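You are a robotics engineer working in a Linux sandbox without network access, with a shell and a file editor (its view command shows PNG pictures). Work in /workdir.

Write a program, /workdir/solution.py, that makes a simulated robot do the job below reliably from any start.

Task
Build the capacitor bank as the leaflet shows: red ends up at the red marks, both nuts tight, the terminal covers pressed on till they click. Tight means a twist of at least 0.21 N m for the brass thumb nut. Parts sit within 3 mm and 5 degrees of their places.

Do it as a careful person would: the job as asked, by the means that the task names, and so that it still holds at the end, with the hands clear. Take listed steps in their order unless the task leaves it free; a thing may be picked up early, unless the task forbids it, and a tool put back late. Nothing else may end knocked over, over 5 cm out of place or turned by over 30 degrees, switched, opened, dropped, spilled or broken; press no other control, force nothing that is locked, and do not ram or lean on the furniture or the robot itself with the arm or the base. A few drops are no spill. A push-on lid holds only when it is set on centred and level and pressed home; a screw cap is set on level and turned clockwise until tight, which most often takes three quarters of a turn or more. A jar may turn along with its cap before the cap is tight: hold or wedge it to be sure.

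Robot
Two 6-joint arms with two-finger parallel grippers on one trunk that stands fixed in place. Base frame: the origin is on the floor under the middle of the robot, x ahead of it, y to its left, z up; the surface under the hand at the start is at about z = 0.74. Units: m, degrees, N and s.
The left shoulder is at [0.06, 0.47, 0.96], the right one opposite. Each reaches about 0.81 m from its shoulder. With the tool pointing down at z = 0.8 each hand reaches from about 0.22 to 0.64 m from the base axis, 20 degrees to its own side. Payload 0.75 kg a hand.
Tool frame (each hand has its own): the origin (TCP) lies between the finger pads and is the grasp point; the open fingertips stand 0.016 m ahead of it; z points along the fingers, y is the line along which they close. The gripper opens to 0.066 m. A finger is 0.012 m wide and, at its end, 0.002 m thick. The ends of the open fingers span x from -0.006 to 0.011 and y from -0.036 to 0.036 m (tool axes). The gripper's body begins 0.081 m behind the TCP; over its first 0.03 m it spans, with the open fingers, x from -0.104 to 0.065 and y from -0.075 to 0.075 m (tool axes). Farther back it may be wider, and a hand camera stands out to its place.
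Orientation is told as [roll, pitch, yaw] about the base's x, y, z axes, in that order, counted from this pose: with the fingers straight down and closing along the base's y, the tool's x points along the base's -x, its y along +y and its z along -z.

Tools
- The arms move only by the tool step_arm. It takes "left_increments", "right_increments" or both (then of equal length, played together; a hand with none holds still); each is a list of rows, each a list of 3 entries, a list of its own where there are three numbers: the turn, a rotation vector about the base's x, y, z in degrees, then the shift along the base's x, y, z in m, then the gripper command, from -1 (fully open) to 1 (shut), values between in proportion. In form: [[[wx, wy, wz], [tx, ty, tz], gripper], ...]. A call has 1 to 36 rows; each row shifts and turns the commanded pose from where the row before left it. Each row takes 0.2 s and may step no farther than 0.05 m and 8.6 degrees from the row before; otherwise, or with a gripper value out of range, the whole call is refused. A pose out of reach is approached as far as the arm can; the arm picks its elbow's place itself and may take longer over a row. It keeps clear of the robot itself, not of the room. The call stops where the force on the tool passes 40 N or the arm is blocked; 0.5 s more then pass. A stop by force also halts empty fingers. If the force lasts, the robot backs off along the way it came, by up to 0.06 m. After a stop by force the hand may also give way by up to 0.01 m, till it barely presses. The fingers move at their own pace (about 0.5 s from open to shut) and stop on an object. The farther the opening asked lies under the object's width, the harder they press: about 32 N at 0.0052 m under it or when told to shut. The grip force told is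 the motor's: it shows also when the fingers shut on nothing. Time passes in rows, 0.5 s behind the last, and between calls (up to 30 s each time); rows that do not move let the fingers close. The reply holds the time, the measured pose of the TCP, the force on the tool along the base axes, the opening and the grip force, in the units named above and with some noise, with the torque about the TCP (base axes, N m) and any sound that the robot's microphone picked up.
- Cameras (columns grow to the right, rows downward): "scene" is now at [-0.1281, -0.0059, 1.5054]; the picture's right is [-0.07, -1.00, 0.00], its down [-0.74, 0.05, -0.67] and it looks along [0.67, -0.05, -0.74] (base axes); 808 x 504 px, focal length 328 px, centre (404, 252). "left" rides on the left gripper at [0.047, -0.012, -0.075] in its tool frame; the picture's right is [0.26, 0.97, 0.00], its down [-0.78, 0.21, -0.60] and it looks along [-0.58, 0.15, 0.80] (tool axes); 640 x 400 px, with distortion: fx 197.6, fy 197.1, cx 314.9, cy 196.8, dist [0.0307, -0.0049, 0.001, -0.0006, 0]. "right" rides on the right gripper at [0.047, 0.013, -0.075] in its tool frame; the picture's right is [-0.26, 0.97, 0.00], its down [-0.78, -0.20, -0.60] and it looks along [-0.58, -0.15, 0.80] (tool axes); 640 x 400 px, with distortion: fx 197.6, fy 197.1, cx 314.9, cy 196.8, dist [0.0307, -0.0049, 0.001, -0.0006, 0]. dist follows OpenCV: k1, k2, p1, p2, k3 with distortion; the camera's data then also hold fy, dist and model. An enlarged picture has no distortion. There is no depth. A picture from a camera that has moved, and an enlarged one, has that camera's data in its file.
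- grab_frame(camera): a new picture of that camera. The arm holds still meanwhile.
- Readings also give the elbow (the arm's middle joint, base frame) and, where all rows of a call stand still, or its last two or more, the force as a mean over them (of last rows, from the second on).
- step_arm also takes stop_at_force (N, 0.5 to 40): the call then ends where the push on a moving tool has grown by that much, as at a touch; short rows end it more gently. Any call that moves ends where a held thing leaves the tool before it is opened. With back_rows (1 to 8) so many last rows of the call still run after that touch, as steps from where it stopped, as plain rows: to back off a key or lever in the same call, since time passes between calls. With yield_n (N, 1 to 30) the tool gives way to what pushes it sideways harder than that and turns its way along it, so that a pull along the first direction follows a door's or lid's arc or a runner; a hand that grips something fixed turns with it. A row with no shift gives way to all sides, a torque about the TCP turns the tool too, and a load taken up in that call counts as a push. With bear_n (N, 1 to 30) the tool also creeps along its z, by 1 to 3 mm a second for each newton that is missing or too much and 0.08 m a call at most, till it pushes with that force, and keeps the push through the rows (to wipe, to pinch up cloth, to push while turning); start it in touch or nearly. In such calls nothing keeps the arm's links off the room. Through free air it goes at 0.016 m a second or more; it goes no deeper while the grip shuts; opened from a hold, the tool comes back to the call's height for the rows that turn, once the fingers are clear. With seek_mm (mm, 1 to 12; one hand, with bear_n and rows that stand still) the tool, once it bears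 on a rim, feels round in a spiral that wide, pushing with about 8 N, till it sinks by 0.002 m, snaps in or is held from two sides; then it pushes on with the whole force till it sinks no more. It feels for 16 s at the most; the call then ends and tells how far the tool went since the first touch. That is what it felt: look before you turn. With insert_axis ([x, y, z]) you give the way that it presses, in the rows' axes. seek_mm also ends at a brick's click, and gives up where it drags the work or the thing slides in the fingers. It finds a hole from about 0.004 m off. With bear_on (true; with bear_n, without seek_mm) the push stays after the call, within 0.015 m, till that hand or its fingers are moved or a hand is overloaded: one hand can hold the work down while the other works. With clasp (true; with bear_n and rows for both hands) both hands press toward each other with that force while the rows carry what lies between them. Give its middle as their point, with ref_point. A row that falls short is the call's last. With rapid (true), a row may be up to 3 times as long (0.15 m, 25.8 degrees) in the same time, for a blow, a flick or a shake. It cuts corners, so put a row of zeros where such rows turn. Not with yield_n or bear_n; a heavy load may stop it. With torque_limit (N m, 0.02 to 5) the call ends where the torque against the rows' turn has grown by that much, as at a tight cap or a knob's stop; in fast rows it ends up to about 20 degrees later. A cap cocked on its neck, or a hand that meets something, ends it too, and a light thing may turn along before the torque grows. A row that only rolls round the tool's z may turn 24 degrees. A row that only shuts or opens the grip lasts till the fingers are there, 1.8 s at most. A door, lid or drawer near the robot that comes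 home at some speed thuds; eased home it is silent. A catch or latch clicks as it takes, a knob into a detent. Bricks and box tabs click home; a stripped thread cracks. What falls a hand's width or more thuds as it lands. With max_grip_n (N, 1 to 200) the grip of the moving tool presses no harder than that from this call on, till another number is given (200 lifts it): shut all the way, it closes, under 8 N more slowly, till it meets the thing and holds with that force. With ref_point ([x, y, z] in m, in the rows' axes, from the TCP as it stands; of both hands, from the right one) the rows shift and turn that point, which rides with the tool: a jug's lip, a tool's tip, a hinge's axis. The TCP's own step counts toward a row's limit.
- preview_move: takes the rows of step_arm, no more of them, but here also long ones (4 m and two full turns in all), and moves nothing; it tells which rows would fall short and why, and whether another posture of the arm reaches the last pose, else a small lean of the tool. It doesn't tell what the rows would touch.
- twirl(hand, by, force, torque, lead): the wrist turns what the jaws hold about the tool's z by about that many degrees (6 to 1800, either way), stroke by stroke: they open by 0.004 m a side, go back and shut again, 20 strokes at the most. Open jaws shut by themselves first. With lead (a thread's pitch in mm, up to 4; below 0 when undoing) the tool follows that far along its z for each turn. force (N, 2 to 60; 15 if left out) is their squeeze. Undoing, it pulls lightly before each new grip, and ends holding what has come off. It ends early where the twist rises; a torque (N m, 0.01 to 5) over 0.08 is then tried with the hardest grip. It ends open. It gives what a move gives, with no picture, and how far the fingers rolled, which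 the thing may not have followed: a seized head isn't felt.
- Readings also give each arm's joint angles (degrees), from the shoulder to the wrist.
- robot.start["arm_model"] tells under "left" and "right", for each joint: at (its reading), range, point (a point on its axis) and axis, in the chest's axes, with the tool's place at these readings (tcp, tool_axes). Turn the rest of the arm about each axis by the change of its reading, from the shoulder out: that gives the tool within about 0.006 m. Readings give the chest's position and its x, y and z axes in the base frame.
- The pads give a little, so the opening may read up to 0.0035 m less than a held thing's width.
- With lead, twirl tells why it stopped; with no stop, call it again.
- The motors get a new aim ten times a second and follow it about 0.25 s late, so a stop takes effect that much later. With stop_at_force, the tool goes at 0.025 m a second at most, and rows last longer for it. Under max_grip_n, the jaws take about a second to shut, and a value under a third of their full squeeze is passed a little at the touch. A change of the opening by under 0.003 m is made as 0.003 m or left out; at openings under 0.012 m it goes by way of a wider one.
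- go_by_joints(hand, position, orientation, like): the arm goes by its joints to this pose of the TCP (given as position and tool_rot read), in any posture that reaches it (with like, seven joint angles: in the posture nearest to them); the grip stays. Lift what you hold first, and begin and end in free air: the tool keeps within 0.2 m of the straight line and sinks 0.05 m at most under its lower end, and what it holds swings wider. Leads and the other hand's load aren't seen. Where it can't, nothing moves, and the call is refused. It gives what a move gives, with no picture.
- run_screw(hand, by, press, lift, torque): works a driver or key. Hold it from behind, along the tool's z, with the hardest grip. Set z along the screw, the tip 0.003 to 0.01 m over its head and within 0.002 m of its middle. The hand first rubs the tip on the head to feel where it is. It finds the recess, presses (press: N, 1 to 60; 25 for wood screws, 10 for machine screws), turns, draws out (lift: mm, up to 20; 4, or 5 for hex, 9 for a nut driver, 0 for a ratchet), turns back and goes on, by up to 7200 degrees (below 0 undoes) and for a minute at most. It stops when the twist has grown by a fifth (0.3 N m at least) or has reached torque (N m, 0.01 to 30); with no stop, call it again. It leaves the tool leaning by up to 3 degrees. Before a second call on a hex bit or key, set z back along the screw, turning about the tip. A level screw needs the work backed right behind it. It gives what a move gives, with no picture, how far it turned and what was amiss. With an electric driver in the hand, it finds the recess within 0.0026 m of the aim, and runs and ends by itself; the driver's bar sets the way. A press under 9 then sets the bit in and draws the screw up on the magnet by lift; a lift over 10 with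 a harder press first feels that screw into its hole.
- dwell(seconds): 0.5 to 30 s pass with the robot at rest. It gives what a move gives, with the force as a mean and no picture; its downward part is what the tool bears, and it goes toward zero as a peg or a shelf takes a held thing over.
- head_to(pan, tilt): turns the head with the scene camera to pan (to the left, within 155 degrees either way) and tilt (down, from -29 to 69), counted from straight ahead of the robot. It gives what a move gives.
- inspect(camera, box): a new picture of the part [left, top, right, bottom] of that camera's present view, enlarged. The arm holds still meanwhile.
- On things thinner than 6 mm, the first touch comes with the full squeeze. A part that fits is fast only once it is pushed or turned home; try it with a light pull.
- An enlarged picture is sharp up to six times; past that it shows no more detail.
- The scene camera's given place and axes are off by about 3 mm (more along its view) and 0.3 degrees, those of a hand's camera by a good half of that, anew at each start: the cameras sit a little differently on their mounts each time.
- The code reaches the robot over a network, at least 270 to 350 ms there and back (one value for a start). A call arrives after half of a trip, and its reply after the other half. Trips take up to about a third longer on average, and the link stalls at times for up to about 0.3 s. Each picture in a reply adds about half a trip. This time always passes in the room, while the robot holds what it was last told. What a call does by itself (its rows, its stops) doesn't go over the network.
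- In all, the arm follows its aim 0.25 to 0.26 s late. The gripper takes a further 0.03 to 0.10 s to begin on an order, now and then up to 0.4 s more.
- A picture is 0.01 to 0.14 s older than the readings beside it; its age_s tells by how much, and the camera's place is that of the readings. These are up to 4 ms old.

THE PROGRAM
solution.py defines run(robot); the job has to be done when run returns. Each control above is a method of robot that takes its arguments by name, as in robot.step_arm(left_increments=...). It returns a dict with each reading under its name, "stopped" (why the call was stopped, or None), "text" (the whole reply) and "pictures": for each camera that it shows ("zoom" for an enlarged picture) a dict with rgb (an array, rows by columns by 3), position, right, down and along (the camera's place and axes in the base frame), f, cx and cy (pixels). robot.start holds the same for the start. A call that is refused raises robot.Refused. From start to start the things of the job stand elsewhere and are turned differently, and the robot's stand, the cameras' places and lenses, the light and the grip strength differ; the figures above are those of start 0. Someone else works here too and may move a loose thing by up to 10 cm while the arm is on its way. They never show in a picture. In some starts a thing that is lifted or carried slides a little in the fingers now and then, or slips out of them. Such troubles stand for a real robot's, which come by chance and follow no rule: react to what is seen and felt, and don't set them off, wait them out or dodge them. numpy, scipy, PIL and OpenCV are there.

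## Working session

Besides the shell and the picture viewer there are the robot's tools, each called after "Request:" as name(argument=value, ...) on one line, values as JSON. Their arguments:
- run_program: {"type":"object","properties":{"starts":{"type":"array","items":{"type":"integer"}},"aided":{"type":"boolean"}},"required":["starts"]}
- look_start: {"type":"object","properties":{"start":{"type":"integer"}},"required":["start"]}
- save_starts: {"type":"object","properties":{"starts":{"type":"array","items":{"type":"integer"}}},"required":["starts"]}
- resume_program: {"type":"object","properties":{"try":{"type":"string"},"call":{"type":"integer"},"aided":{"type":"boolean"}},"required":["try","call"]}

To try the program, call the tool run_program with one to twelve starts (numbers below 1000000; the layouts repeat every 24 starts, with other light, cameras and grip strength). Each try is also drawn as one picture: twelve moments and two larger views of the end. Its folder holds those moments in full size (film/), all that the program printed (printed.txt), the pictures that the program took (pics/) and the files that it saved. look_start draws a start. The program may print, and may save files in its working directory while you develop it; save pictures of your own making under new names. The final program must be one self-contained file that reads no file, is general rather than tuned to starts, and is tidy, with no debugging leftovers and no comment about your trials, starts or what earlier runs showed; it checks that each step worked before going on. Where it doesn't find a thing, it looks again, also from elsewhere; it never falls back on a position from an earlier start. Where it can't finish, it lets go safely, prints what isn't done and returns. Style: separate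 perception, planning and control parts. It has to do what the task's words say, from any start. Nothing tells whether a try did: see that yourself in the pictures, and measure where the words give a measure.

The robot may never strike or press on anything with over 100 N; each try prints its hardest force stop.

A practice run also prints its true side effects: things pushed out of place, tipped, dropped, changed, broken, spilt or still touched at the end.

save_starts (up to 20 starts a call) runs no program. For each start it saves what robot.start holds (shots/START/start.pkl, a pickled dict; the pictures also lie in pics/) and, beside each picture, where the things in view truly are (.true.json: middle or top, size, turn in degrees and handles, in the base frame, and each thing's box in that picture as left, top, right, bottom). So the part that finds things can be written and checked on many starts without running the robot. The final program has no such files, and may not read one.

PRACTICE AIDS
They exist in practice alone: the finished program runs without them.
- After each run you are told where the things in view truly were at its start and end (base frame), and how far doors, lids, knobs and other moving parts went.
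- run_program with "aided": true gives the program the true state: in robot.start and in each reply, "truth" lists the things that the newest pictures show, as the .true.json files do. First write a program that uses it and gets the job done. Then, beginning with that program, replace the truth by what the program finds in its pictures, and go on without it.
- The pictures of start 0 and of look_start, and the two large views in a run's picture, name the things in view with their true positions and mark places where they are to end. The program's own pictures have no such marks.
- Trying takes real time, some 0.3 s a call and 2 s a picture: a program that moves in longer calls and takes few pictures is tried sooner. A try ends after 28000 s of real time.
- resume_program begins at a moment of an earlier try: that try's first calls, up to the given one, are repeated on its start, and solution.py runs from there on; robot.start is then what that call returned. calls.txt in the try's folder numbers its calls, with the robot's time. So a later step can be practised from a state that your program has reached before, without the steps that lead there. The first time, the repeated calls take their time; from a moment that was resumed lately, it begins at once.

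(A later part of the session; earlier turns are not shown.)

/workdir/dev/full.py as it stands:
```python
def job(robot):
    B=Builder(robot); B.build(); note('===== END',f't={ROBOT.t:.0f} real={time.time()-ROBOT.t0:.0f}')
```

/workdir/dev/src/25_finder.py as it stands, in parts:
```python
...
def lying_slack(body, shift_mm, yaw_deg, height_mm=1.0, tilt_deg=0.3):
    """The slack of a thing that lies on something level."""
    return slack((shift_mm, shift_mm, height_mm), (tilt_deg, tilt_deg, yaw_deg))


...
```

```bash
cd /workdir/dev; cat build.sh; wc -l src/*; ./build.sh; wc -l ../solution.py; python3 -m pyflakes ../solution.py 2>&1 | head -30
```

```text
#!/bin/bash
# build.sh EXPERIMENT.py : development build;  build.sh : final build
cd /workdir/dev
python3 - "$@" <<'P'
import sys,glob
s='\n\n'.join(open(f).read().rstrip()+'\n' for f in sorted(glob.glob('src/*.py')))
if len(sys.argv)>1:
    s+='\n\n'+open('hook.py').read()+'\n'+'\n'.join(open(f).read() for f in sys.argv[1:])
else:
    s=''.join(l for l in s.splitlines(True) if '#DEV' not in l)
compile(s,'solution.py','exec')
open('/workdir/solution.py','w').write(s)
P
    95 src/00_head.py
   181 src/10_shapes.py
    99 src/15_parts.py
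   346 src/20_vision.py
   177 src/25_finder.py
   111 src/40_arm.py
    72 src/45_room.py
   312 src/50_grips.py
   274 src/60_control.py
   199 src/70_job.py
   419 src/75_work.py
   186 src/77_fasten.py
   107 src/80_main.py
  2578 total
2561 ../solution.py
python3.13: No module named pyflakes
```

```bash
cd /workdir/dev; cat src/80_main*; cat src/77_fasten*
```

```text
# ======================================================================================
# Control: the job, step by step
# ======================================================================================

class Builder(Fitter):
    """Works through the leaflet, and picks up the thread again after a trouble."""

    def __init__(self, robot):
        super().__init__(robot)
        self.places = leaflet()

    def steps(self):
        """The job's steps, each with its name."""
        steps = [("finding the parts", self.prepare)]
        steps += [(place.name, functools.partial(self.fill, place)) for place in self.places]
        nuts = [place for place in self.places if place.kind == "nut"]
        steps.insert(-2, ("tightening the nuts", functools.partial(self.fasten, *nuts)))
        return steps + [("clearing the hands", self.clear_away)]

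    def clear_away(self):
        for arm in (self.rig.right, self.rig.left):
            self.park(arm)

    def prepare(self):
        self.clear_away()
        self.survey()
        for arm in (self.rig.left, self.rig.right):
            self.park(self.rig.partner(arm))
            self.calibrate(arm)
            self.feel_floor(arm)

    def fill(self, place):
        if place.part is None and self.missing(place.kind):
            self.look_in(place)
        if place.part is None:
            empty = [other for other in self.places if other.kind == place.kind and other.part is None]
            ys = [(self.holder.T @ other.T)[1, 3] for other in empty]
            arm = self.fetch_cell(place) if place.kind == "cell" else self.fetch(place, sum(y > ys[0] for y in ys))
            self.put(arm, place, self.press_held if place.kind.endswith("cover") else None)
        if place.kind.endswith("cover"):
            self.click_on(place)

    def back_off(self, arm):
        """Lets go of all but its load, and lifts a hand clear of the work."""
        if arm.load and abs(arm.opening - width_of(arm.load.kind)) > 5 * MM:
            arm.load = None
        if not arm.load:
            arm.set_grip(grip_command(arm.opening + 0.008))
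        rise = 0.03
        if arm.load and self.holder.shape.distance(carry(inverse(self.holder.T), arm.load.p) * (1, 1, 0)) < 0.01:
            rise = min(self.holder.p[2] + POST_TOP * MM + 0.012 - guides(arm.load)[:, 2].min(), 0.08)
        goal = shifted(arm.T, Z * rise) if arm.load else backed(arm.T, rise, Z)
        if rise > 0 and Room(self.rig.partner(arm).bodies(), []).clearance(hand_bodies(goal, arm.opening), 0) > 0.01:
            arm.glide(goal, free=False)
        arm.recall_command()

    def recover(self, afresh):
        """Draws both hands back and looks over the table. Afresh, it lays down its load and looks from above too."""
        for arm in self.rig.arms.values():
            self.back_off(arm)
        for arm in self.rig.arms.values():
            if afresh and arm.load and arm.load.kind != "cell":
                self.lay_down(arm)
        self.clear_away()
        if self.holder:
            self.survey_again()
            if afresh:
                self.look_around()

    def persist(self, step):
        """Does a step, if need be several times."""
        for attempt in range(6):
            try:
                if attempt:
                    self.recover(attempt in (2, 4))
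                return step()
            except (Trouble, self.rig.robot.Refused) as trouble:
                note("TROUBLE", trouble)  #DEV
                checkpoint(self, "trouble")  #DEV
                last = trouble
        raise Trouble(str(last))

    def give_up(self):
        """Lays down what the hands hold and takes them away, as far as that can be done."""
        for action, arm in itertools.product((self.back_off, self.lay_down, self.park), self.rig.arms.values()):
            if arm.load or action != self.lay_down:
                try:
                    action(arm)
                except (Trouble, self.rig.robot.Refused) as trouble:
                    print(f"While stopping: {trouble}.")

    def build(self):
        steps = self.steps()
        for number, (name, step) in enumerate(steps):
            if number < getattr(self, "first", 0): continue  #DEV
            self.number = number; checkpoint(self, name)  #DEV
            try:
                self.persist(step)
            except Trouble as trouble:
                self.give_up()
                print(f"Stopped, as {trouble}. Not done: {', '.join(name for name, _ in steps[number:])}.")
                return
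        print("The capacitor bank is built.")


def run(robot):
    Builder(robot).build()
# ======================================================================================
# Control: screwing down the nuts and pressing on the covers
# ======================================================================================

PITCH = 1.25 * MM
CLEAR = 1.7 * MM          # a nut that is seen this high over the bar surely still runs free
SNUG, FIRM = 0.2, 0.42    # N m at the wrist's motor, of which about 0.04 is the wrist's own friction
ASTRIDE = width_of("nut") + 11 * MM


def is_tightened(place, wanted):
    """Whether a nut has taken a twist. Where the fingers keep slipping, a lesser one will do, if it still is tight."""
    enough = np.interp(len(place.twists), (3, 5, 8, 14), (FIRM, 0.35, 0.30, 0.27))
    return max(place.twists, default=0) >= min(wanted, enough)


class Fitter(Worker):
    """The robot's skills with parts that have to be made fast."""

    def nearest(self, part):
        return min(self.rig.arms.values(), key=lambda arm: size(part.p - arm.chain.shoulder))

    def nut_height(self, arm, place):
        """Measures how far a nut stands above the bar."""
        nut = place.part
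        self.take_bearings(arm)
        if not self.sight(arm.side, nut, slack((0.4, 0.4, 1.5), (0.4, 0.4, 0))):
            raise Trouble(f"{place.name} doesn't show on its post")
        seat = self.seat_for(place)
        nut.T = nut.seat = shifted(seat, Z * (nut.p[2] - seat[2, 3]))
        note("HEIGHT", place.name, round((nut.p[2] - seat[2, 3]) * 1e3, 2))  #DEV
        return nut.p[2] - seat[2, 3]

    def astride(self, arm, place):
        """The tool's pose for turning a nut, at the wrist's present roll."""
        stance, _ = turning_stance(arm, self.seat_for(place))
        return stance @ pose(R=about(2, arm.q[5] - arm.calibration.joints(stance)[5]))

    def straddle(self, arm, place):
        """Lowers the open fingers on both sides of a nut, clear of the bar and well down the knurl."""
        spare = 0.5 * max(place.part.p[2] - self.seat_for(place)[2, 3] - MM, 0)
        for attempt in range(7):
            goal, leeway = shifted(self.astride(arm, place), Z * spare), 0.25 * MM * attempt
            miss = twist_between(goal @ pose(Z * TIP), arm.T @ pose(Z * TIP))
            note("  straddle", tw(miss))  #DEV
            centred, level = size(miss[:2]) < 1.8 * MM + leeway, size(miss[3:]) < 3 * DEG
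            if centred and level and abs(miss[2]) < 1.6 * MM + spare + leeway / 2:
                return
            if size(miss[:2]) > 6 * MM and miss[2] < 0.012:
                break
            arm.steer(goal)
            arm.relax()
        raise Trouble(f"the fingers don't come to {place.name}")

    def reach_nut(self, arm, place):
        """Brings the open fingers to just above a nut."""
        stance, _ = turning_stance(arm, self.seat_for(place))
        note("reach", arm.side, angle(stance[:3, 2], -Z) / DEG, _ / DEG)  #DEV
        self.travel(arm, backed(stance, 0.04), ASTRIDE)
        for gap in (0.025, 0.012):
            self.nut_height(arm, place)
            arm.glide(backed(self.astride(arm, place), gap))

    def feel_bar(self, arm, place):
        """Touches the bar beside a nut, so as to know how low the fingertips may go."""
        stance = self.astride(arm, place)
        corner = carry(stance, Z * TIP)[2] - 6 * MM * np.sin(angle(stance[:3, 2], -Z))
        self.feel(arm, shifted(stance, Z * (self.seat_for(place)[2, 3] - corner)))
        arm.glide(self.astride(arm, place), free=False)

    def grip_nut(self, arm, place, roll, grip=1.0):
        """Lifts the open fingers, rolls them to an angle, lowers them and shuts them on a nut."""
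        if abs(roll - arm.q[5]) > 70 * DEG:
            arm.glide(backed(self.astride(arm, place), 0.009))
        arm.roll(roll)
        self.straddle(arm, place)
        arm.set_grip(grip)
        self.unsettle()
        if abs(arm.opening - width_of("nut")) > 2 * MM:
            raise Trouble(f"the fingers missed {place.name}")

    def leave_nut(self, arm, place):
        """Opens the fingers and tells how high the nut stands."""
        note("rolled", round(arm.opening * 1e3, 1), tw(twist_between(self.astride(arm, place), arm.T)), arm.force, arm.torque)  #DEV
        arm.set_grip(grip_command(ASTRIDE))
        self.unsettle()
        return self.nut_height(arm, place)

    def run_down(self, arm, place):
        """Spins a nut down till it is just clear of the bar. Its height is both reckoned and seen."""
        nut, height = place.part, self.nut_height(arm, place)
        allowed = 2 * np.pi * (height / PITCH + 3)
        while allowed > 0:
            left = (height - CLEAR) / PITCH * 2 * np.pi
            if left < 90 * DEG:
                return
            sweep = min(left, 2 * turning_stance(arm, self.seat_for(place))[1])
            self.grip_nut(arm, place, -sweep / 2, grip_command(width_of("nut") - 0.0045))
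            arm.roll(sweep / 2)
            height, allowed = height - PITCH * sweep / (2 * np.pi), allowed - sweep
            nut.T = nut.seat = shifted(self.seat_for(place), Z * height)
            height += 0.1 * np.sqrt(sweep) * (self.leave_nut(arm, place) - height)
            note("  filtered", round(height * 1e3, 2))  #DEV
        raise Trouble(f"{place.name} doesn't run down")

    def stroke(self, arm, place, wanted):
        """Turns a nut with the hardest grip, a little at a time, till the wrist feels a twist or the fingers slip.

        Hard twists are made with the fingers closing across the arm's plane, where they hold best.
        Tells the greatest twist felt.
        """
        stance, limit = turning_stance(arm, self.seat_for(place))
        roll, end = np.clip(np.array((-35, 50) if wanted > SNUG else (-100, 130)) * DEG, -limit, limit)
        skewed, felt, peak = 0.3 * np.sin(angle(stance[:3, 2], -Z)), [0, 0], 0
        self.grip_nut(arm, place, roll)
        start = arm.T[:3, 3]
        while roll < end and peak < wanted and size(arm.T[:3, 3] - start) < 2.5 * MM:
            roll += (8 if wanted > SNUG or max(felt) > 0.15 else 16) * DEG
            arm.roll(roll)
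            felt = [felt[1], -arm.torque @ arm.T[:3, 2] - skewed]
            peak = max(peak, np.mean(felt))
            note("twist", place.name, round(roll / DEG), round(arm.q[5] / DEG, 1), round(felt[1], 2), (arm.T[:3, 3] - start) * 1e3)  #DEV
        return peak

    def twist(self, arm, place, wanted, back):
        """Tightens a nut to a twist, stroke by stroke, and then turns it back by an angle."""
        limit = turning_stance(arm, self.seat_for(place))[1]
        for _ in range(20):
            peak = self.stroke(arm, place, wanted)
            arm.roll(arm.q[5] - (peak >= wanted) * min(back, 2 * limit) - DEG)
            if self.leave_nut(arm, place) < CLEAR + MM and peak >= SNUG:
                place.twists.append(peak)
            if is_tightened(place, wanted):
                return
        raise Trouble(f"{place.name} doesn't get tight")

    def fasten(self, first, second):
        """Tightens both nuts evenly, so that the bar stays level. The idle hand holds the holder by the other nut."""
        hands = {place: self.nearest(place.part) for place in (first, second)}
        for place in (first, second):
            self.reach_nut(hands[place], place)
            self.feel_bar(hands[place], place)
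            self.run_down(hands[place], place)
            checkpoint(self, place.name + " down")  #DEV
        for place, other, wanted, back in ((second, first, SNUG, 80 * DEG), (first, second, SNUG, 0),
                                           (second, first, FIRM, 0), (first, second, FIRM, 0)):
            if not is_tightened(place, wanted):
                self.grip_nut(hands[other], other, 0)
                self.nut_height(hands[place], place)
                self.twist(hands[place], place, wanted, back)
                self.leave_nut(hands[other], other)
        for arm in hands.values():
            arm.glide(backed(arm.T, 0.04))

    def press_home(self, arm, point, pushes):
        """Pushes down harder and harder till something clicks."""
        for newtons in pushes:
            if "snap" not in self.rig.heard:
                arm.press(point, newtons)
                note("press", newtons, arm.force, arm.T[:3, 3] * 1e3)  #DEV
        self.unsettle()

    def press_held(self, arm):
        self.press_home(arm, arm.load.p, (6, 10, 14, 18))

    def click_on(self, place):
        """Presses a cover that didn't click as it was held, with the shut fingertips on its top."""
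        arm = self.nearest(place.part)
        for _ in range(3):
            if "snap" in self.rig.heard:
                return
            self.park(self.rig.partner(arm))
            top = place.part.seat @ pose(Z * place.part.shape.bounds[1][2])
            grips = [(cost, top @ spin @ pose(R=grip[:3, :3]) @ pose(-Z * TIP))
                     for cost, grip in grips_from_above(place.kind) for spin in spins(place.kind)]
            _, tool = best_stance(arm, self.room(arm, place.part), grips, 0, 0.03)
            if tool is None:
                break
            self.travel(arm, shifted(tool, Z * 0.025), 0)
            self.take_bearings(arm)
            for gap in (0.01, 0.004, 0.002):
                arm.steer(shifted(tool, Z * gap))
            self.press_home(arm, top[:3, 3], (3, 8, 14, 20, 25, 30))
            arm.glide(shifted(tool, Z * 0.03), free=False)
        if "snap" not in self.rig.heard:
            raise Trouble(f"the {place.name} doesn't click")
```

```bash
cd /workdir; grep -nE "note\(|case\(|overlay|checkpoint|DEV|tw\(|open\(|pickle" solution.py; python3 - <<'P'
import ast,builtins,collections
src=open('solution.py').read()
t=ast.parse(src)
# unused locals
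for f in ast.walk(t):
    if isinstance(f,ast.FunctionDef):
        st=collections.Counter();ld=collections.Counter()
        for n in ast.walk(f):
            if isinstance(n,ast.Name):
                (st if isinstance(n.ctx,ast.Store) else ld)[n.id]+=1
        args=[a.arg for a in f.args.args]
        u=[k for k in list(st)+args if k not in ld and k not in('_','self')]
        if u: print(f.name,f.lineno,u)
# unused globals / methods
names=collections.Counter()
for n in ast.walk(t):
    if isinstance(n,ast.Name) and isinstance(n.ctx,ast.Load): names[n.id]+=1
    if isinstance(n,ast.Attribute) and isinstance(n.ctx,ast.Load): names[n.attr]+=1
for n in ast.walk(t):
    if isinstance(n,(ast.FunctionDef,ast.ClassDef)) and not names[n.name] and not n.name.startswith('__'): print('unused def',n.name)
    if isinstance(n,ast.Attribute) and isinstance(n.ctx,ast.Store) and not names[n.attr]: print('unused attr',n.attr,n.lineno)
for n in t.body:
    if isinstance(n,ast.Assign):
        for x in ast.walk(n.targets[0]):
            if isinstance(x,ast.Name) and not names[x.id]: print('unused global',x.id)
    if isinstance(n,(ast.Import,ast.ImportFrom)):
        for a in n.names:
            if not names[(a.asname or a.name)]: print('unused import',a.name)
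# undefined
import symtable
g={s.get_name() for s in symtable.symtable(src,'s','exec').get_symbols() if s.is_assigned() or s.is_imported() or s.is_namespace()}
def walk(st):
    for s in st.get_symbols():
        if s.is_global() and s.get_name() not in g and not hasattr(builtins,s.get_name()): print('undefined',s.get_name(),st.get_name())
    for c in st.get_children(): walk(c)
walk(symtable.symtable(src,'s','exec'))
P
```

```text
lying_slack 777 ['body']
survey 1737 ['trace']
take_bearings 1834 ['share']
sight 1907 ['spread']
hover 2186 ['miss']
unused def on_level
```

```bash
cd /workdir/dev; cat src/70_job*; cat src/75_work*
```

```text
# ======================================================================================
# Control: the bench as the robot knows it
# ======================================================================================

def seat_slack(part):
    """The play of a part in its seat."""
    return lying_slack(part, 0.7, {"link": 1.0, "spacer": 0.2, "bar": 0.2}.get(part.kind, 0), 0.25,
                       {"spacer": 0.1, "bar": 0.1}.get(part.kind, 0.5))


class Bench:
    """The robot and what it has seen of the table."""

    def __init__(self, robot):
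        self.rig = Rig(robot)
        self.holder, self.loose, self.seated = None, [], []
        self.vacated = []   # parts as they lay before they were picked up
        self.missed = None   # the last part that a hand's camera didn't show where it was thought to be
        self.walls = [Body(DECK, np.eye(4))]
        self.play = 0.0   # by how many millimetres the holder may have slid since it was last seen

    @property
    def bodies(self):
        return [self.holder] + self.seated + self.loose if self.holder else []

    def room(self, arm=None, without=None):
        """What stands in an arm's way; with no arm named, what will once the other one is parked."""
        partner = self.rig.partner(arm).bodies() if arm else []
        return Room([body for body in self.bodies if body is not without] + partner, self.walls)

    def travel(self, arm, goal, opening=None):
        """Takes an arm to a pose through free air. Where its own friction stops it, it sets out again."""
        widest = max(arm.opening, opening or 0)
        for pace in (0.03 if arm.load else 0.04, 0.012, 0.012, 0.012):
            route = plan_route(arm.calibration, self.room(arm), lambda q: arm.bodies(q, widest)[:-1], arm.q,
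                               arm.calibration.joints(goal))
            if route is None:
                raise Trouble(f"there is no free way for the {arm.side} arm")
            if opening is not None:
                arm.grip = grip_command(opening)
            arrived = arm.follow(route, pace)
            note("travel", arm.side, len(route), tw(twist_between(goal, arm.T)), "q", arm.q / DEG)  #DEV
            if arrived:
                break
        else:
            raise Trouble(f"the {arm.side} arm was stopped on its way")
        if arm.adrift:
            arm.anchor()

    def park(self, arm):
        goal = tool_pose((0.24, 0.55 * arm.aside - 0.05, 1.08), -Z, Y)
        if size(twist_between(goal, arm.T)[:3]) > 0.03:
            self.travel(arm, goal)

    def survey(self):
        """Finds all the parts, and with them the scene camera's true pose."""
        self.rig.scene_error = np.eye(4)
        for pan, tilt in ((0, 52), (-6, 48), (6, 56)):
            self.rig.call("head_to", pan=pan, tilt=tilt)
            view = self.rig.panorama(BENCH)
            given, finder = view.T, Finder(view)
            self.holder = next(iter(finder.find("holder", 1, [])), None)
            if self.holder:
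                break
        else:
            raise Trouble("the holder isn't in sight")
        self.loose = []
        self.holder.T[2, 3] = rest_poses("holder")[0][2, 3]
        level = lying_slack(self.holder, 8, 2, 0.05, 0.01)
        self.holder.T = turned(self.holder.T, swing(self.holder.axis, Z), self.holder.p)
        refine([view], [self.holder], {view: slack(4, 0.35), self.holder: level})
        self.walls[1:] = [Body(LEAFLET, pose(self.holder.p))]
        for kind in list(COUNTS)[1:]:
            self.loose += finder.find(kind, COUNTS[kind], self.bodies + self.walls)
        free = {body: lying_slack(body, 5, 3, 0.4, 0.2) for body in self.loose}
        heights = {body: min((T[2, 3] - body.p[2] for T in rest_poses(body.kind)), key=abs) for body in self.loose}
        priors = {body: shifted(body.T, Z * height) for body, height in heights.items()}
        (trace,), _ = refine([view], self.bodies, {view: slack(4, 0.35), self.holder: level, **free}, self.walls,
                             priors={view: given, **priors})
        self.rig.scene_error = view.T @ inverse(given)
        overlay(trace, "survey")  #DEV

    def others(self, *but):
        return [b for b in self.bodies + [a.load for a in self.rig.arms.values() if a.load] if b not in but]

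    def track_holder(self, view, reaches):
        """Finds the holder anew in a view of the scene camera, within so many millimetres. Tells whether it did."""
        for reach in reaches:
            probe = Body(self.holder.shape, self.holder.T)
            sliding = lying_slack(probe, reach, reach / 4, 0, 0)
            trace, _ = locate(view, [probe], probe, sliding, self.others(self.holder))
            note("  tracked", reach, np.round(trace.support(), 2), tw(twist_between(self.holder.T, probe.T)), probe.p * 1e3)  #DEV
            overlay(trace, "track")  #DEV
            if trace.support()[0] > 0.6:
                self.move_holder(probe.T)
                self.play = 0.25
                return True
        return False

    def watch_holder(self):
        """Looks where the holder is, if a touch may have shifted it."""
        if self.play > 0.5:
            self.track_holder(self.rig.close_up("scene", self.holder), (self.play + 1, 12))

    def survey_again(self):
        """Finds the holder anew, and all loose parts that have been moved or lost."""
        view = self.rig.panorama(BENCH)
        finder = Finder(view)
        if not self.track_holder(view, (4, 15)):
            for holder in finder.find("holder", 1, []):
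                self.move_holder(shifted(holder.T, Z * (self.holder.p[2] - holder.p[2])))
            self.unsettle(4)
        for part in list(self.loose):
            locate(view, [part], part, lying_slack(part, 2, 2, 0.2, 0.2), self.bodies)
            note("  still", part.kind, round(finder.mark(part, self.bodies), 2), part.p)  #DEV
            if finder.mark(part, self.bodies) < least_mark(part.kind):
                self.loose.remove(part)
        self.find_missing(view)

    def look_around(self):
        """Searches from above, with the hands' cameras, for the parts that the scene camera doesn't show."""
        self.loose = [part for part in self.loose if part is not self.missed]
        for arm, ys in zip((self.rig.right, self.rig.left), np.split(np.linspace(*BENCH[:, 1], 5)[:-1], 2)):
            if arm.load or not any(map(self.missing, COUNTS)):
                continue
            self.travel(arm, tool_pose((0.44, 0.2 * arm.aside - 0.1, 0.98), -Z - 0.2 * X, Y), WIDEST)
            self.take_bearings(arm)
            for corner in itertools.product(np.linspace(*BENCH[:, 0], 3)[:-1], ys):
                area = corner + np.array([(0, 0), np.ptp(BENCH, axis=0) / (2, 4)])
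                self.find_missing(self.rig.zoom(arm.side, corners_over(area, 0.05)), area)
            self.park(arm)

    def find_missing(self, view, area=BENCH):
        view.plain = 0.0
        finder = Finder(view)
        for fallen, kind in itertools.product((False, True), COUNTS):
            if self.missing(kind):
                self.loose += finder.find(kind, self.missing(kind), self.bodies + self.walls, area, fallen)
        overlay(Trace(view, self.bodies), "survey")  #DEV

    def missing(self, kind):
        held = [arm.load for arm in self.rig.arms.values() if arm.load]
        return COUNTS[kind] - sum(body.kind == kind for body in self.bodies + held)

    def unsettle(self, play=1.5):
        """Notes that a touch may have shifted the holder."""
        self.play = max(self.play, play)

    def move_holder(self, T):
        """Notes a new pose of the holder and so of all that it holds."""
        motion = T @ inverse(self.holder.T)
        self.holder.T = T
        for part in self.seated:
            part.T, part.seat = motion @ part.T, motion @ part.seat
        return motion

    def take_bearings(self, arm):
        """Learns from a look at the holder where the hand and the holder truly are. Tells whether that worked."""
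        self.watch_holder()
        view, landmarks = self.rig.view(arm.side), [self.holder] + self.seated
        sliding = lying_slack(self.holder, self.play + 0.05, self.play / 3 + 0.02, 0, 0)
        lever = np.eye(6)
        lever[:3, 3:] = np.cross(np.eye(3), view.T[:3, 3] - self.holder.p).T
        doubt = covariance(arm.calibration.slack(arm.q)) + covariance(lever @ sliding)
        before, basis, poses = view.T, np.linalg.cholesky(doubt), [part.T for part in self.seated]
        case("bearings", view, landmarks, basis, self.others(*landmarks))  #DEV
        free = {view: 3 * basis, **{part: seat_slack(part) for part in self.seated}}
        seats = {part: part.seat for part in self.seated}
        trace, spread = locate(view, landmarks, view, basis, self.others(*landmarks), free, seats)
        share, in_sight = trace.support()
        note("bearings", arm.side, f"{share:.2f} {in_sight:.0f}", tw(twist_between(before, view.T)), "sd", tw(np.sqrt(np.diag(spread))))  #DEV
        overlay(trace, "bearings")  #DEV
        if not credible(trace) or in_sight < 25:
            note("  NO BEARINGS")  #DEV
            for part, T in zip(self.seated, poses):
                part.T = T
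            if in_sight > 60:
                self.unsettle(4)
                self.watch_holder()
            return False
        noise = 2 * spread + covariance(slack(0.1, 0.03))
        slid = -covariance(sliding) @ lever.T @ np.linalg.solve(doubt + noise, twist_between(before, view.T))
        motion, self.play = self.move_holder(nudged(self.holder.T, slid)), 0.0
        arm.calibration.learn(arm.q, motion @ view.camera, noise)
        arm.stands_at(arm.chain.pose(arm.q))
        return True

    def calibrate(self, arm):
        """Looks at the holder from several sides, with the hand rolled, to learn the arm's errors."""
        for x, y, roll, lean in [(-60, 200, 0, 25), (-20, 190, -80, 20), (-100, 130, 60, 25), (-20, 150, 130, 25),
                                 (-130, 220, -140, 5), (-40, 240, 20, 0)]:
            p = self.holder.p + np.array([x, y + 30 if arm is self.rig.left else 70 - y, 190]) * MM
            out = unit((p - arm.chain.shoulder) * (1, 1, 0))
            forward = turn(np.cross(out, Z) * lean * DEG) @ -Z
            goal = tool_pose(p, forward, turn(Z * arm.aside * -roll * DEG) @ np.cross(Z, out))
            if arm.chain.ease(arm.calibration.joints(goal)) > 0:
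                self.travel(arm, goal)
                self.take_bearings(arm)
        note("errors", arm.calibration.errors / arm.calibration.SPREAD, np.sqrt(np.diag(arm.calibration.doubt)) / arm.calibration.SPREAD)  #DEV
# ======================================================================================
# Control: picking up, passing on and putting in
# ======================================================================================

def misfit(part, seat):
    """How a part lies off a pose: the shift, the slope of its length (of a plate), and its tilt."""
    tilt = angle(part.axis, seat[:3, 2])
    if part.kind in PLATES:
        slope = np.arcsin(min(size(np.cross(part.T[:3, 1], seat[:3, 1])), 1))
        return part.p - seat[:3, 3], slope, min(tilt, np.pi - tilt)
    return part.p - seat[:3, 3], 0, tilt


def is_over(part, seat, leeway=0.0):
    return size((part.p - seat[:3, 3])[:2]) < 2.6 * MM + leeway


def is_down(part, seat, height, leeway=0.0):
    """Whether a part has come down to a height over its seat, all along and level."""
    shift, slope, tilt = misfit(part, seat)
    ends, steepest = (0.039 * np.sin(slope), 3 * DEG) if part.kind == "link" else (0, 1.1 * DEG)
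    return shift[2] + ends < height + 2 * MM + leeway and tilt < 4.5 * DEG and slope < steepest


def is_threaded(part, seat, depth):
    """Whether a nut's bore has come over the tip of its post, so that it slides down when it is let go."""
    shift, _, tilt = misfit(part, seat)
    return part.kind == "nut" and size(shift[:2]) < 2.5 * MM and shift[2] + 4.3 * MM * np.sin(tilt) < depth - 0.8 * MM


class Worker(Bench):
    """The robot's skills with single parts."""

    def sight(self, camera, part, basis):
        """Finds a part near where it is believed to be. Tells the share of its edges that show, or 0."""
        view, before = self.rig.close_up(camera, part), part.T
        case(part.kind.replace(" ", "_"), view, part, basis, self.others(part))  #DEV
        trace, spread = locate(view, [part], part, basis, self.others(part))
        if part.kind == "nut" and camera != "scene":
            trace = fit_teeth(view, part, basis, self.others(part), before)
        note("sight", camera, part.kind, "%.2f %.0f" % trace.support(), tw(twist_between(before, part.T)), "sd", tw(np.sqrt(np.diag(spread))))  #DEV
        overlay(trace, "sight")  #DEV
        if not credible(trace):
            part.T = before
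            return 0
        return trace.support()[0]

    def sight_whole(self, plate):
        """Finds a long plate with the scene camera, which alone sees both its ends."""
        basis = slack((1.2, 3, 1.2), (0.4, 0.4, 0.3), plate.T[:3, :3])
        return any(self.sight("scene", plate, scale * basis) for scale in (1, 3))

    def check_hold(self, arm):
        """Measures how the load sits in the fingers."""
        if abs(arm.opening - width_of(arm.load.kind)) > 5 * MM:
            raise Trouble(f"the {arm.load.kind} isn't in the hand")
        hold, swings = arm.hold, () if arm.load.kind in LONG else (20, -20, 40, -40)
        for mm, deg, swung in ((2.5, 3, 0), (5, 9, 0), *((3, 6, swung) for swung in swings)):
            arm.hold = turned(hold, about(1, swung * DEG), Z * 0.012)
            seen = self.sight(arm.side, arm.load, slack((mm, 0.6, mm), (0.6, deg, 0.6), arm.T[:3, :3]))
            if seen:
                break
        else:
            arm.hold, arm.load.T = hold, arm.T @ hold
        if not (arm.load.kind in LONG and self.sight_whole(arm.load)) and not seen:
            raise Trouble(f"the {arm.load.kind} doesn't show in the hand")
        arm.hold = inverse(arm.T) @ arm.load.T

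    def look(self, arm):
        """Measures the load against the holder. A long plate hides the holder from the hand's camera."""
        if arm.load.kind in LONG:
            self.watch_holder()
        else:
            self.take_bearings(arm)
        self.check_hold(arm)

    def feel(self, arm, goal):
        """Lets the fingertips down on a face that they should touch at a pose, to learn their true height."""
        stuck = 0
        for _ in range(12):
            before = arm.T[2, 3]
            arm.steer(shifted(goal, Z * (before - goal[2, 3] - 0.003 - 0.002 * stuck)), free=False)
            stuck = stuck + 1 if before - arm.T[2, 3] < 0.4 * MM else 0
            note("  feel", tw(twist_between(goal, arm.T)))  #DEV
            if stuck >= 2 and before - goal[2, 3] < 0.005:
                break
        self.unsettle()
        if self.take_bearings(arm) and stuck >= 2:
            note("floor", (goal[2, 3] - arm.T[2, 3]) * 1e3, arm.calibration.errors[6:9] * 1e3)  #DEV
< truncated lines 289-333 >
....side, part, basis) > max(share + 0.12, 0.7):
                raise Trouble(f"the {part.kind} lies the other way up")
            part.T = T

    def pick(self, arm, part, tool):
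        """Comes down on a part, grips it and lifts it."""
        self.park(self.rig.partner(arm))
        self.travel(arm, backed(tool, 0.055 if part.kind == "cell" else 0.045, Z), gape(part.kind))
        self.take_bearings(arm)
        on_table = part.p[2] < self.holder.p[2] + 0.07
        taken, placed = (sum(body.kind == part.kind for body in bodies) for bodies in (self.vacated, self.seated))
        if part.kind.endswith(("nut", "cover")) and on_table and taken > placed:
            T = part.T
            self.check_way_up(arm, part)
            tool = shifted(tool, part.p - T[:3, 3]) if abs(part.axis[2]) > 0.9 else part.T @ inverse(T) @ tool
        level = (1.2, 0.6) if part.kind == "cell" else (0.15, 0.2)   # only a cell is big enough to show its own height
        self.grasp(arm, part, inverse(part.T) @ tool, Z,
                   lambda off: lying_slack(part, off, off * (1 + 2 * has_fallen(part)), *level))
        self.loose.remove(part)
        if on_table:
            self.vacated.append(Body(part.shape, part.T, part.kind))
        arm.glide(shifted(arm.T, Z * 0.035))
        self.check_hold(arm)

    def pass_on(self, giver, placer, goal):
        """Passes a cell to the other hand, on its way to the hand that puts it in at a goal."""
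        taker, cell, room = self.rig.partner(giver), giver.load, self.room()
        plans = (plan_handover(giver, taker, room, grip)[1] for grip in passing_grips(taker, placer, room, goal))
        give, take = next(filter(None, plans), (None, None))
        if give is None:
            raise Trouble("no way to pass the cell on")
        grip = inverse(give @ giver.hold) @ take
        self.park(taker)
        self.travel(giver, give)
        self.travel(taker, backed(take, 0.07), WIDEST)
        self.check_hold(giver)
        taker.glide(backed(cell.T @ grip, 0.045))
        giver.load = None
        try:
            self.grasp(taker, cell, grip, None, lambda off: slack(off, (0.6 * off, 0.6 * off, 0), cell.T[:3, :3]))
        except Trouble:
            giver.load = cell
            taker.set_grip(-1.0)
            taker.glide(backed(taker.T, 0.06), free=False)
            raise
        giver.set_grip(-1.0)
        note("passed", tw(twist_between(take, taker.T)), tw(twist_between(give, giver.T)), giver.force, taker.force)  #DEV
        giver.glide(backed(giver.T, 0.06))
        self.check_hold(taker)
        return taker

    def take(self, kind, plans):
        """Picks up the handiest loose part of a kind. plans(part) gives the ways to do so: cost, arm and tool pose."""
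        options = [(*plan, part) for part in self.loose if part.kind == kind for plan in plans(part)]
        if not options:
            raise Trouble(f"no {kind} is in sight")
        cost, arm, tool, part = min(options, key=lambda option: option[0])
        note("take", cost, arm.side, part.p)  #DEV
        if cost == np.inf:
            raise Trouble(f"no {kind} can be gripped")
        self.pick(arm, part, tool)
        return arm

    def fetch_cell(self, place):
        """Gets a cell into the hand that best reaches its place, held by the end to be on top. Gives that arm."""
        goal, arms = self.holder.T @ place.T, self.rig.arms.values()
        costs = {arm: placing_grips(arm, self.room(), goal)[0][0] + 2 * (arm is self.rig.left) for arm in arms}
        placer, helper = sorted(arms, key=costs.get)

        def plans(cell):
            return [plan_cell(placer, helper, self.room(without=cell), cell, goal)]

        arm = self.rig.laden or self.take("cell", plans)
        for passes in range(7):
            bearable = 4 if arm is helper else 12 + 10 * passes
            if arm.hold[2, 2] * goal[2, 2] < -0.7 and self.stance(arm, place, self.room())[0] < bearable:
                return arm
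            arm = self.pass_on(arm, placer, goal)
        raise Trouble("the cell can't be held as it has to be")

    def carrying(self, arm, part, place):
        """The cost of taking a part to a place with one hand, and the tool's pose to pick it up."""
        return plan_carry(arm, self.room(without=part), part, self.holder.T @ place.T, place.depth + 0.02)

    def stand_up(self, kind):
        """Stands the fallen parts of a kind on their bases again, by quarter turns."""
        def plans(part):
            for arm in self.rig.arms.values() if has_fallen(part) else ():
                cost, tool = best_stance(arm, self.room(without=part), grips_on_fallen(part), gape(kind), 0.045)
                yield cost, arm, tool

        for _ in range(6):
            if self.rig.laden or not any(has_fallen(part) for part in self.loose if part.kind == kind):
                return
            self.lay_down(self.take(kind, plans))
        raise Trouble(f"the {kind} doesn't stand up")

    def fetch(self, place, rank):
        """Gets a part for a place into a hand that reaches it, if need be by way of a shelf. Gives that arm.

        Of like parts it prefers that with the place's rank from the left, so that none is left too far from its place.
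        """
        kind, targets = place.kind, {}
        for arm in self.rig.arms.values():
            targets[arm] = [(0, place)]
            for shelf in shelves(kind):
                shelved = Body(SHAPES[kind], self.holder.T @ shelf.T, kind)
                targets[arm].append((2 + self.carrying(self.rig.partner(arm), shelved, place)[0], shelf))

        def plans(part):
            off_rank = abs(sum(other.kind == kind and other.p[1] > part.p[1] for other in self.loose) - rank)
            for arm in targets:
                cost, target = cheapest(targets[arm], lambda target: self.carrying(arm, part, target)[0])
                yield cost + (arm is self.rig.left) + 3 * off_rank, arm, target and self.carrying(arm, part, target)[1]

        self.stand_up(kind)
        arm = self.rig.laden or self.take(kind, plans)
        _, target = cheapest(targets[arm], lambda target: 1.5 * self.stance(arm, target, self.room())[0])
        if target is None:
            self.lay_down(arm)
            raise Trouble(f"the {kind} can't be put in as it was held")
        if target is place:
            return arm
        self.put(arm, target)
        self.seated.remove(target.part)
        self.loose.append(target.part)
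        target.part.T = pose((*target.part.p[:2], self.seat_for(target)[2, 3]))
        return self.take(kind, lambda part: plans(part) if part is target.part else ())

    def lay_down(self, arm):
        """Lays the load where a part lay before."""
        part, goal = arm.load, plan_laying(arm, self.room(arm), self.vacated)
        if goal is None:
            raise Trouble(f"there is no room to lay down the {part.kind}")
        self.travel(arm, shifted(goal, Z * 0.04))
        self.take_bearings(arm)
        self.line_up(arm, goal @ arm.hold, 0.008)
        self.sink(arm, goal @ arm.hold, -0.002, -0.002)
        self.let_go(arm)
        part.T = settled(part)
        self.loose.append(part)

    def bring(self, arm, goal, free=True):
        """Steers the load to a pose. Tells how far its guides then are from their places, seen from above."""
        arm.steer(goal @ inverse(arm.hold), guides(arm.load), free)
        return guides(arm.load) - carry(goal @ inverse(arm.load.T), guides(arm.load))

    def line_up(self, arm, seat, gap):
        """Brings the load right over its seat."""
        for _ in range(5):
            miss = self.bring(arm, shifted(seat, Z * gap))
            note("  line", gap, (miss * 1e3).round(1).ravel(), tw(twist_between(seat, arm.load.T))[3:])  #DEV
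            if np.abs(miss[:, :2]).max() < 0.7 * MM and miss[:, 2].min() < 1.5 * MM:
                break

    def sink(self, arm, seat, floor, rim=np.inf):
        """Lets the load down to a height over its seat, or till it sinks no more.

        Below a rim it gives way to its guides. Tells how far beside the seat it first met something.
        """
        press, aside, landing = 0.003, np.zeros(3), None
        while press < 0.007:
            height = arm.load.p[2] - seat[2, 3]
            if height < floor:
                break
            goal = shifted(seat, aside + Z * max(height - press, -0.003))
            miss = self.bring(arm, goal, free=False).mean(0) * (1, 1, 0)
            sunk = height - (arm.load.p[2] - seat[2, 3])
            note("  sink", round(press * 1e3, 1), (aside[:2] * 1e3).round(1), tw(twist_between(seat, arm.load.T)))  #DEV
            if landing is None and height - sunk < rim + 3 * MM:
                landing = miss + aside
            if sunk > 0.6 * MM:
                press = 0.003
            elif height - sunk < 1.2 * MM or (height - sunk > rim and press > 0.004):
                break
            else:
                press, aside = press + 0.0012, aside + 0.7 * miss * (height - sunk < rim)
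        return np.zeros(3) if landing is None else landing

    def seat_for(self, place):
        """The pose for a place's part, shifted by the play of the parts that it is slipped over."""
        goal = self.holder.T @ place.T
        plays = [carry(under.part.T @ inverse(under.part.seat), goal[:3, 3]) - goal[:3, 3] + under.part.seat[:3, 3]
                 - carry(self.holder.T, under.T[:3, 3]) for under in place.over]
        return shifted(goal, np.mean(plays, 0) * (1, 1, 0)) if plays else goal

    def stance(self, arm, place, room):
        """The cost of putting the load in a place as it is held, and the tool's pose for that."""
        return best_stance(arm, room, stances(place.kind, self.seat_for(place), inverse(arm.hold)),
                           width_of(place.kind) + 0.006, place.depth + 0.02)

    def hover(self, arm, place):
        """Carries the load to just above its guides. Gives its pose in the seat."""
        self.park(self.rig.partner(arm))
        _, tool = self.stance(arm, place, self.room(arm))
        if tool is None:
            raise Trouble(f"no way to put in the {place.name}")
        seat = tool @ arm.hold
        self.travel(arm, shifted(tool, Z * (place.depth + 0.025)))
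        for gap in (0.012, 0.005):
            self.look(arm)
            seat = pose(self.seat_for(place)[:3, 3], seat[:3, :3])
            if angle(tool[:3, 2], (seat @ inverse(arm.hold))[:3, 2]) > 8 * DEG:
                raise Trouble(f"the {place.kind} has turned in the fingers")
            miss = self.bring(arm, shifted(seat, Z * (place.depth + gap)))
            note("  bring", gap, (miss * 1e3).round(1).ravel())  #DEV
        return seat

    def insert(self, arm, place, seat):
        """Lets the load down till it rests. Where it catches on a rim, it is lifted and tried a little aside."""
        landings = []
        leeway = MM if place.kind == "link" else place.leeway   # the cradles may stop the fingers with a link just in
        for attempt in range(10):
            seat, aside = pose(self.seat_for(place)[:3, 3], seat[:3, :3]), next_aim(landings)
            note("aim", aside * 1e3)  #DEV
            self.line_up(arm, shifted(seat, aside), place.depth + 0.002)
            for floor in ([place.depth - 0.01] if place.depth - place.rest > 0.02 else []) + [place.rest - 0.002]:
                landing = aside + self.sink(arm, shifted(seat, aside), floor, place.depth - 0.002)
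                self.unsettle(0.7)
                self.look(arm)
                note("held at", tw(twist_between(seat, arm.load.T)), "landing", landing * 1e3)  #DEV
                if not (is_down(arm.load, seat, max(floor, place.rest), leeway + 0.1 * MM * attempt)
                        or is_threaded(arm.load, seat, place.depth)):
                    break
            else:
                return
            landings.append(landing)
            arm.glide(shifted(arm.T, Z * (place.depth + 0.007 + seat[2, 3] - arm.load.p[2])), free=False)
            self.look(arm)
        raise Trouble(f"the {place.name} doesn't go in")

    def let_go(self, arm):
        """Opens the fingers a little, and less where that wedges them, and draws them away."""
        arm.relax()
        part, arm.load = arm.load, None
        clear = backed(arm.T, 0.048 if part.kind == "cell" else 0.035, Z)
        for spare in (0.007, 0.001, 0.007):
            arm.set_grip(grip_command(width_of(part.kind) + spare))
            arm.glide(clear)
            if size(clear[:3, 3] - arm.T[:3, 3]) < 0.02:
                return
        raise Trouble(f"the fingers don't come clear of the {part.kind}")

    def sits(self, arm, place, part, seat, leeway):
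        """Tells whether a part that was let go sits in its place."""
        if not (part.kind in LONG and self.sight_whole(part)) \
                and not any(self.sight(camera, part, slack(1.5, 1.5)) for camera in (arm.side, "scene")):
            raise Trouble(f"the {place.name} doesn't show in its place")
        seat = pose(self.seat_for(place)[:3, 3], seat[:3, :3])
        note("seated at", misfit(part, seat)[0] * 1e3, round(misfit(part, seat)[2] / DEG, 1))  #DEV
        return is_over(part, seat, leeway) and is_down(part, seat, place.rest, 0.5 * MM + leeway)

    def look_in(self, place):
        """Looks whether a lost part lies at its place. One that doesn't sit right there counts as loose."""
        seat = shifted(self.seat_for(place), Z * place.rest)
        part, lever = Body(SHAPES[place.kind], seat, place.kind), 3 if place.kind in LONG else 0.7
        if not any(self.sight("scene", part, slack(off, off / lever)) > 0.7 for off in (1.5, 5)):
            return
        if is_over(part, seat) and is_down(part, seat, 0):
            place.part, part.seat = part, seat
        (self.seated if place.part else self.loose).append(part)

    def put(self, arm, place, make_fast=None):
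        """Puts the load in its place. If it then doesn't sit right, it is taken again."""
        part = arm.load
        for attempt in range(3):
            seat = self.hover(arm, place)
            self.rig.heard = ""
            self.insert(arm, place, seat)
            if make_fast:
                make_fast(arm)
            self.let_go(arm)
            self.unsettle(0.7)
            part.seat = pose(self.seat_for(place)[:3, 3] + Z * place.rest, seat[:3, :3])
            self.seated.append(part)
            try:
                self.take_bearings(arm)
                if self.sits(arm, place, part, seat, place.leeway + 0.4 * MM * attempt):
                    place.part = part
                    return
            finally:
                if place.part is None:
                    self.seated.remove(part)
            self.grasp(arm, part, inverse(arm.hold), Z, lambda off: slack(off / 2, off / 2))
            arm.glide(shifted(arm.T, Z * (place.depth + 0.01)), free=False)
        raise Trouble(f"the {place.name} doesn't sit right")
```

```bash
cd /workdir/dev; grep -n -A12 "def lying_slack" src/*.py; grep -n "on_level" -A8 src/*.py | head -40; grep -n "lying_slack(" src/*.py | wc -l; grep -n "#DEV" src/*.py | grep -v "note(\|overlay(\|case(\|checkpoint("
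```

```text
src/25_finder.py:48:def lying_slack(body, shift_mm, yaw_deg, height_mm=1.0, tilt_deg=0.3):
src/25_finder.py-49-    """The slack of a thing that lies on something level."""
src/25_finder.py-50-    return slack((shift_mm, shift_mm, height_mm), (tilt_deg, tilt_deg, yaw_deg))
src/25_finder.py-51-
src/25_finder.py-52-
src/25_finder.py-53-def stitch(wide, tiles):
src/25_finder.py-54-    """Joins enlarged pictures, given by their boxes, into one, with the brightness of the wide picture."""
src/25_finder.py-55-    boxes = np.array(list(tiles))
src/25_finder.py-56-    zoom = round(next(iter(tiles.values()))["f"] / wide["f"])
src/25_finder.py-57-    left, top = boxes[:, :2].min(0)
src/25_finder.py-58-    rgb = np.zeros((*(boxes[:, 2:].max(0) - (left, top))[::-1] * zoom, 3), np.float32)
src/25_finder.py-59-    for (x0, y0, x1, y1), tile in tiles.items():
src/25_finder.py-60-        model = wide["rgb"][y0:y1, x0:x1]
src/20_vision.py:81:    def on_level(self, pixels, z):
src/20_vision.py-82-        rays, eye = self.rays(pixels), self.camera[:3, 3]
src/20_vision.py-83-        return eye + rays * (z - eye[2]) / rays[..., 2:]
src/20_vision.py-84-
src/20_vision.py-85-    def inside(self, pixels, border=3):
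src/20_vision.py-86-        return ((pixels > border) & (pixels < np.array(self.rgb.shape[1::-1]) - 1 - border)).all(-1)
src/20_vision.py-87-
src/20_vision.py-88-    def sample(self, pixels):
src/20_vision.py-89-        pixels = pixels.astype(np.float32)
10
src/80_main.py:95:            if number < getattr(self, "first", 0): continue  #DEV
```

```bash
cd /workdir/dev; rm -rf src_ctx11; cp -r src src_ctx11; grep -n "lying_slack(" src/*.py hook.py full.py dry.py; grep -n on_level hook.py full.py dry.py
python3 - <<'P'
import re,glob
for f in glob.glob('src/*.py'):
    s=open(f).read()
    s2=re.sub(r'lying_slack\((?:body|part|probe|self\.holder), ', 'lying_slack(', s)
    if s2!=s: open(f,'w').write(s2)
P
grep -n "lying_slack(" src/*.py
```

```text
src/25_finder.py:48:def lying_slack(body, shift_mm, yaw_deg, height_mm=1.0, tilt_deg=0.3):
src/25_finder.py:162:            locate(self.view, [body], body, lying_slack(body, 3, 1.5 if long else 8), known + sure)
src/70_job.py:7:    return lying_slack(part, 0.7, {"link": 1.0, "spacer": 0.2, "bar": 0.2}.get(part.kind, 0), 0.25,
src/70_job.py:69:        level = lying_slack(self.holder, 8, 2, 0.05, 0.01)
src/70_job.py:75:        free = {body: lying_slack(body, 5, 3, 0.4, 0.2) for body in self.loose}
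src/70_job.py:90:            sliding = lying_slack(probe, reach, reach / 4, 0, 0)
src/70_job.py:114:            locate(view, [part], part, lying_slack(part, 2, 2, 0.2, 0.2), self.bodies)
src/70_job.py:161:        sliding = lying_slack(self.holder, self.play + 0.05, self.play / 3 + 0.02, 0, 0)
src/75_work.py:130:        basis = lying_slack(part, 4, 12, 0.15, 0.2)
src/75_work.py:151:                   lambda off: lying_slack(part, off, off * (1 + 2 * has_fallen(part)), *level))
src/25_finder.py:48:def lying_slack(shift_mm, yaw_deg, height_mm=1.0, tilt_deg=0.3):
src/25_finder.py:162:            locate(self.view, [body], body, lying_slack(3, 1.5 if long else 8), known + sure)
src/70_job.py:7:    return lying_slack(0.7, {"link": 1.0, "spacer": 0.2, "bar": 0.2}.get(part.kind, 0), 0.25,
src/70_job.py:69:        level = lying_slack(8, 2, 0.05, 0.01)
src/70_job.py:75:        free = {body: lying_slack(5, 3, 0.4, 0.2) for body in self.loose}
src/70_job.py:90:            sliding = lying_slack(reach, reach / 4, 0, 0)
src/70_job.py:114:            locate(view, [part], part, lying_slack(2, 2, 0.2, 0.2), self.bodies)
src/70_job.py:161:        sliding = lying_slack(self.play + 0.05, self.play / 3 + 0.02, 0, 0)
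src/75_work.py:130:        basis = lying_slack(4, 12, 0.15, 0.2)
src/75_work.py:151:                   lambda off: lying_slack(off, off * (1 + 2 * has_fallen(part)), *level))
```

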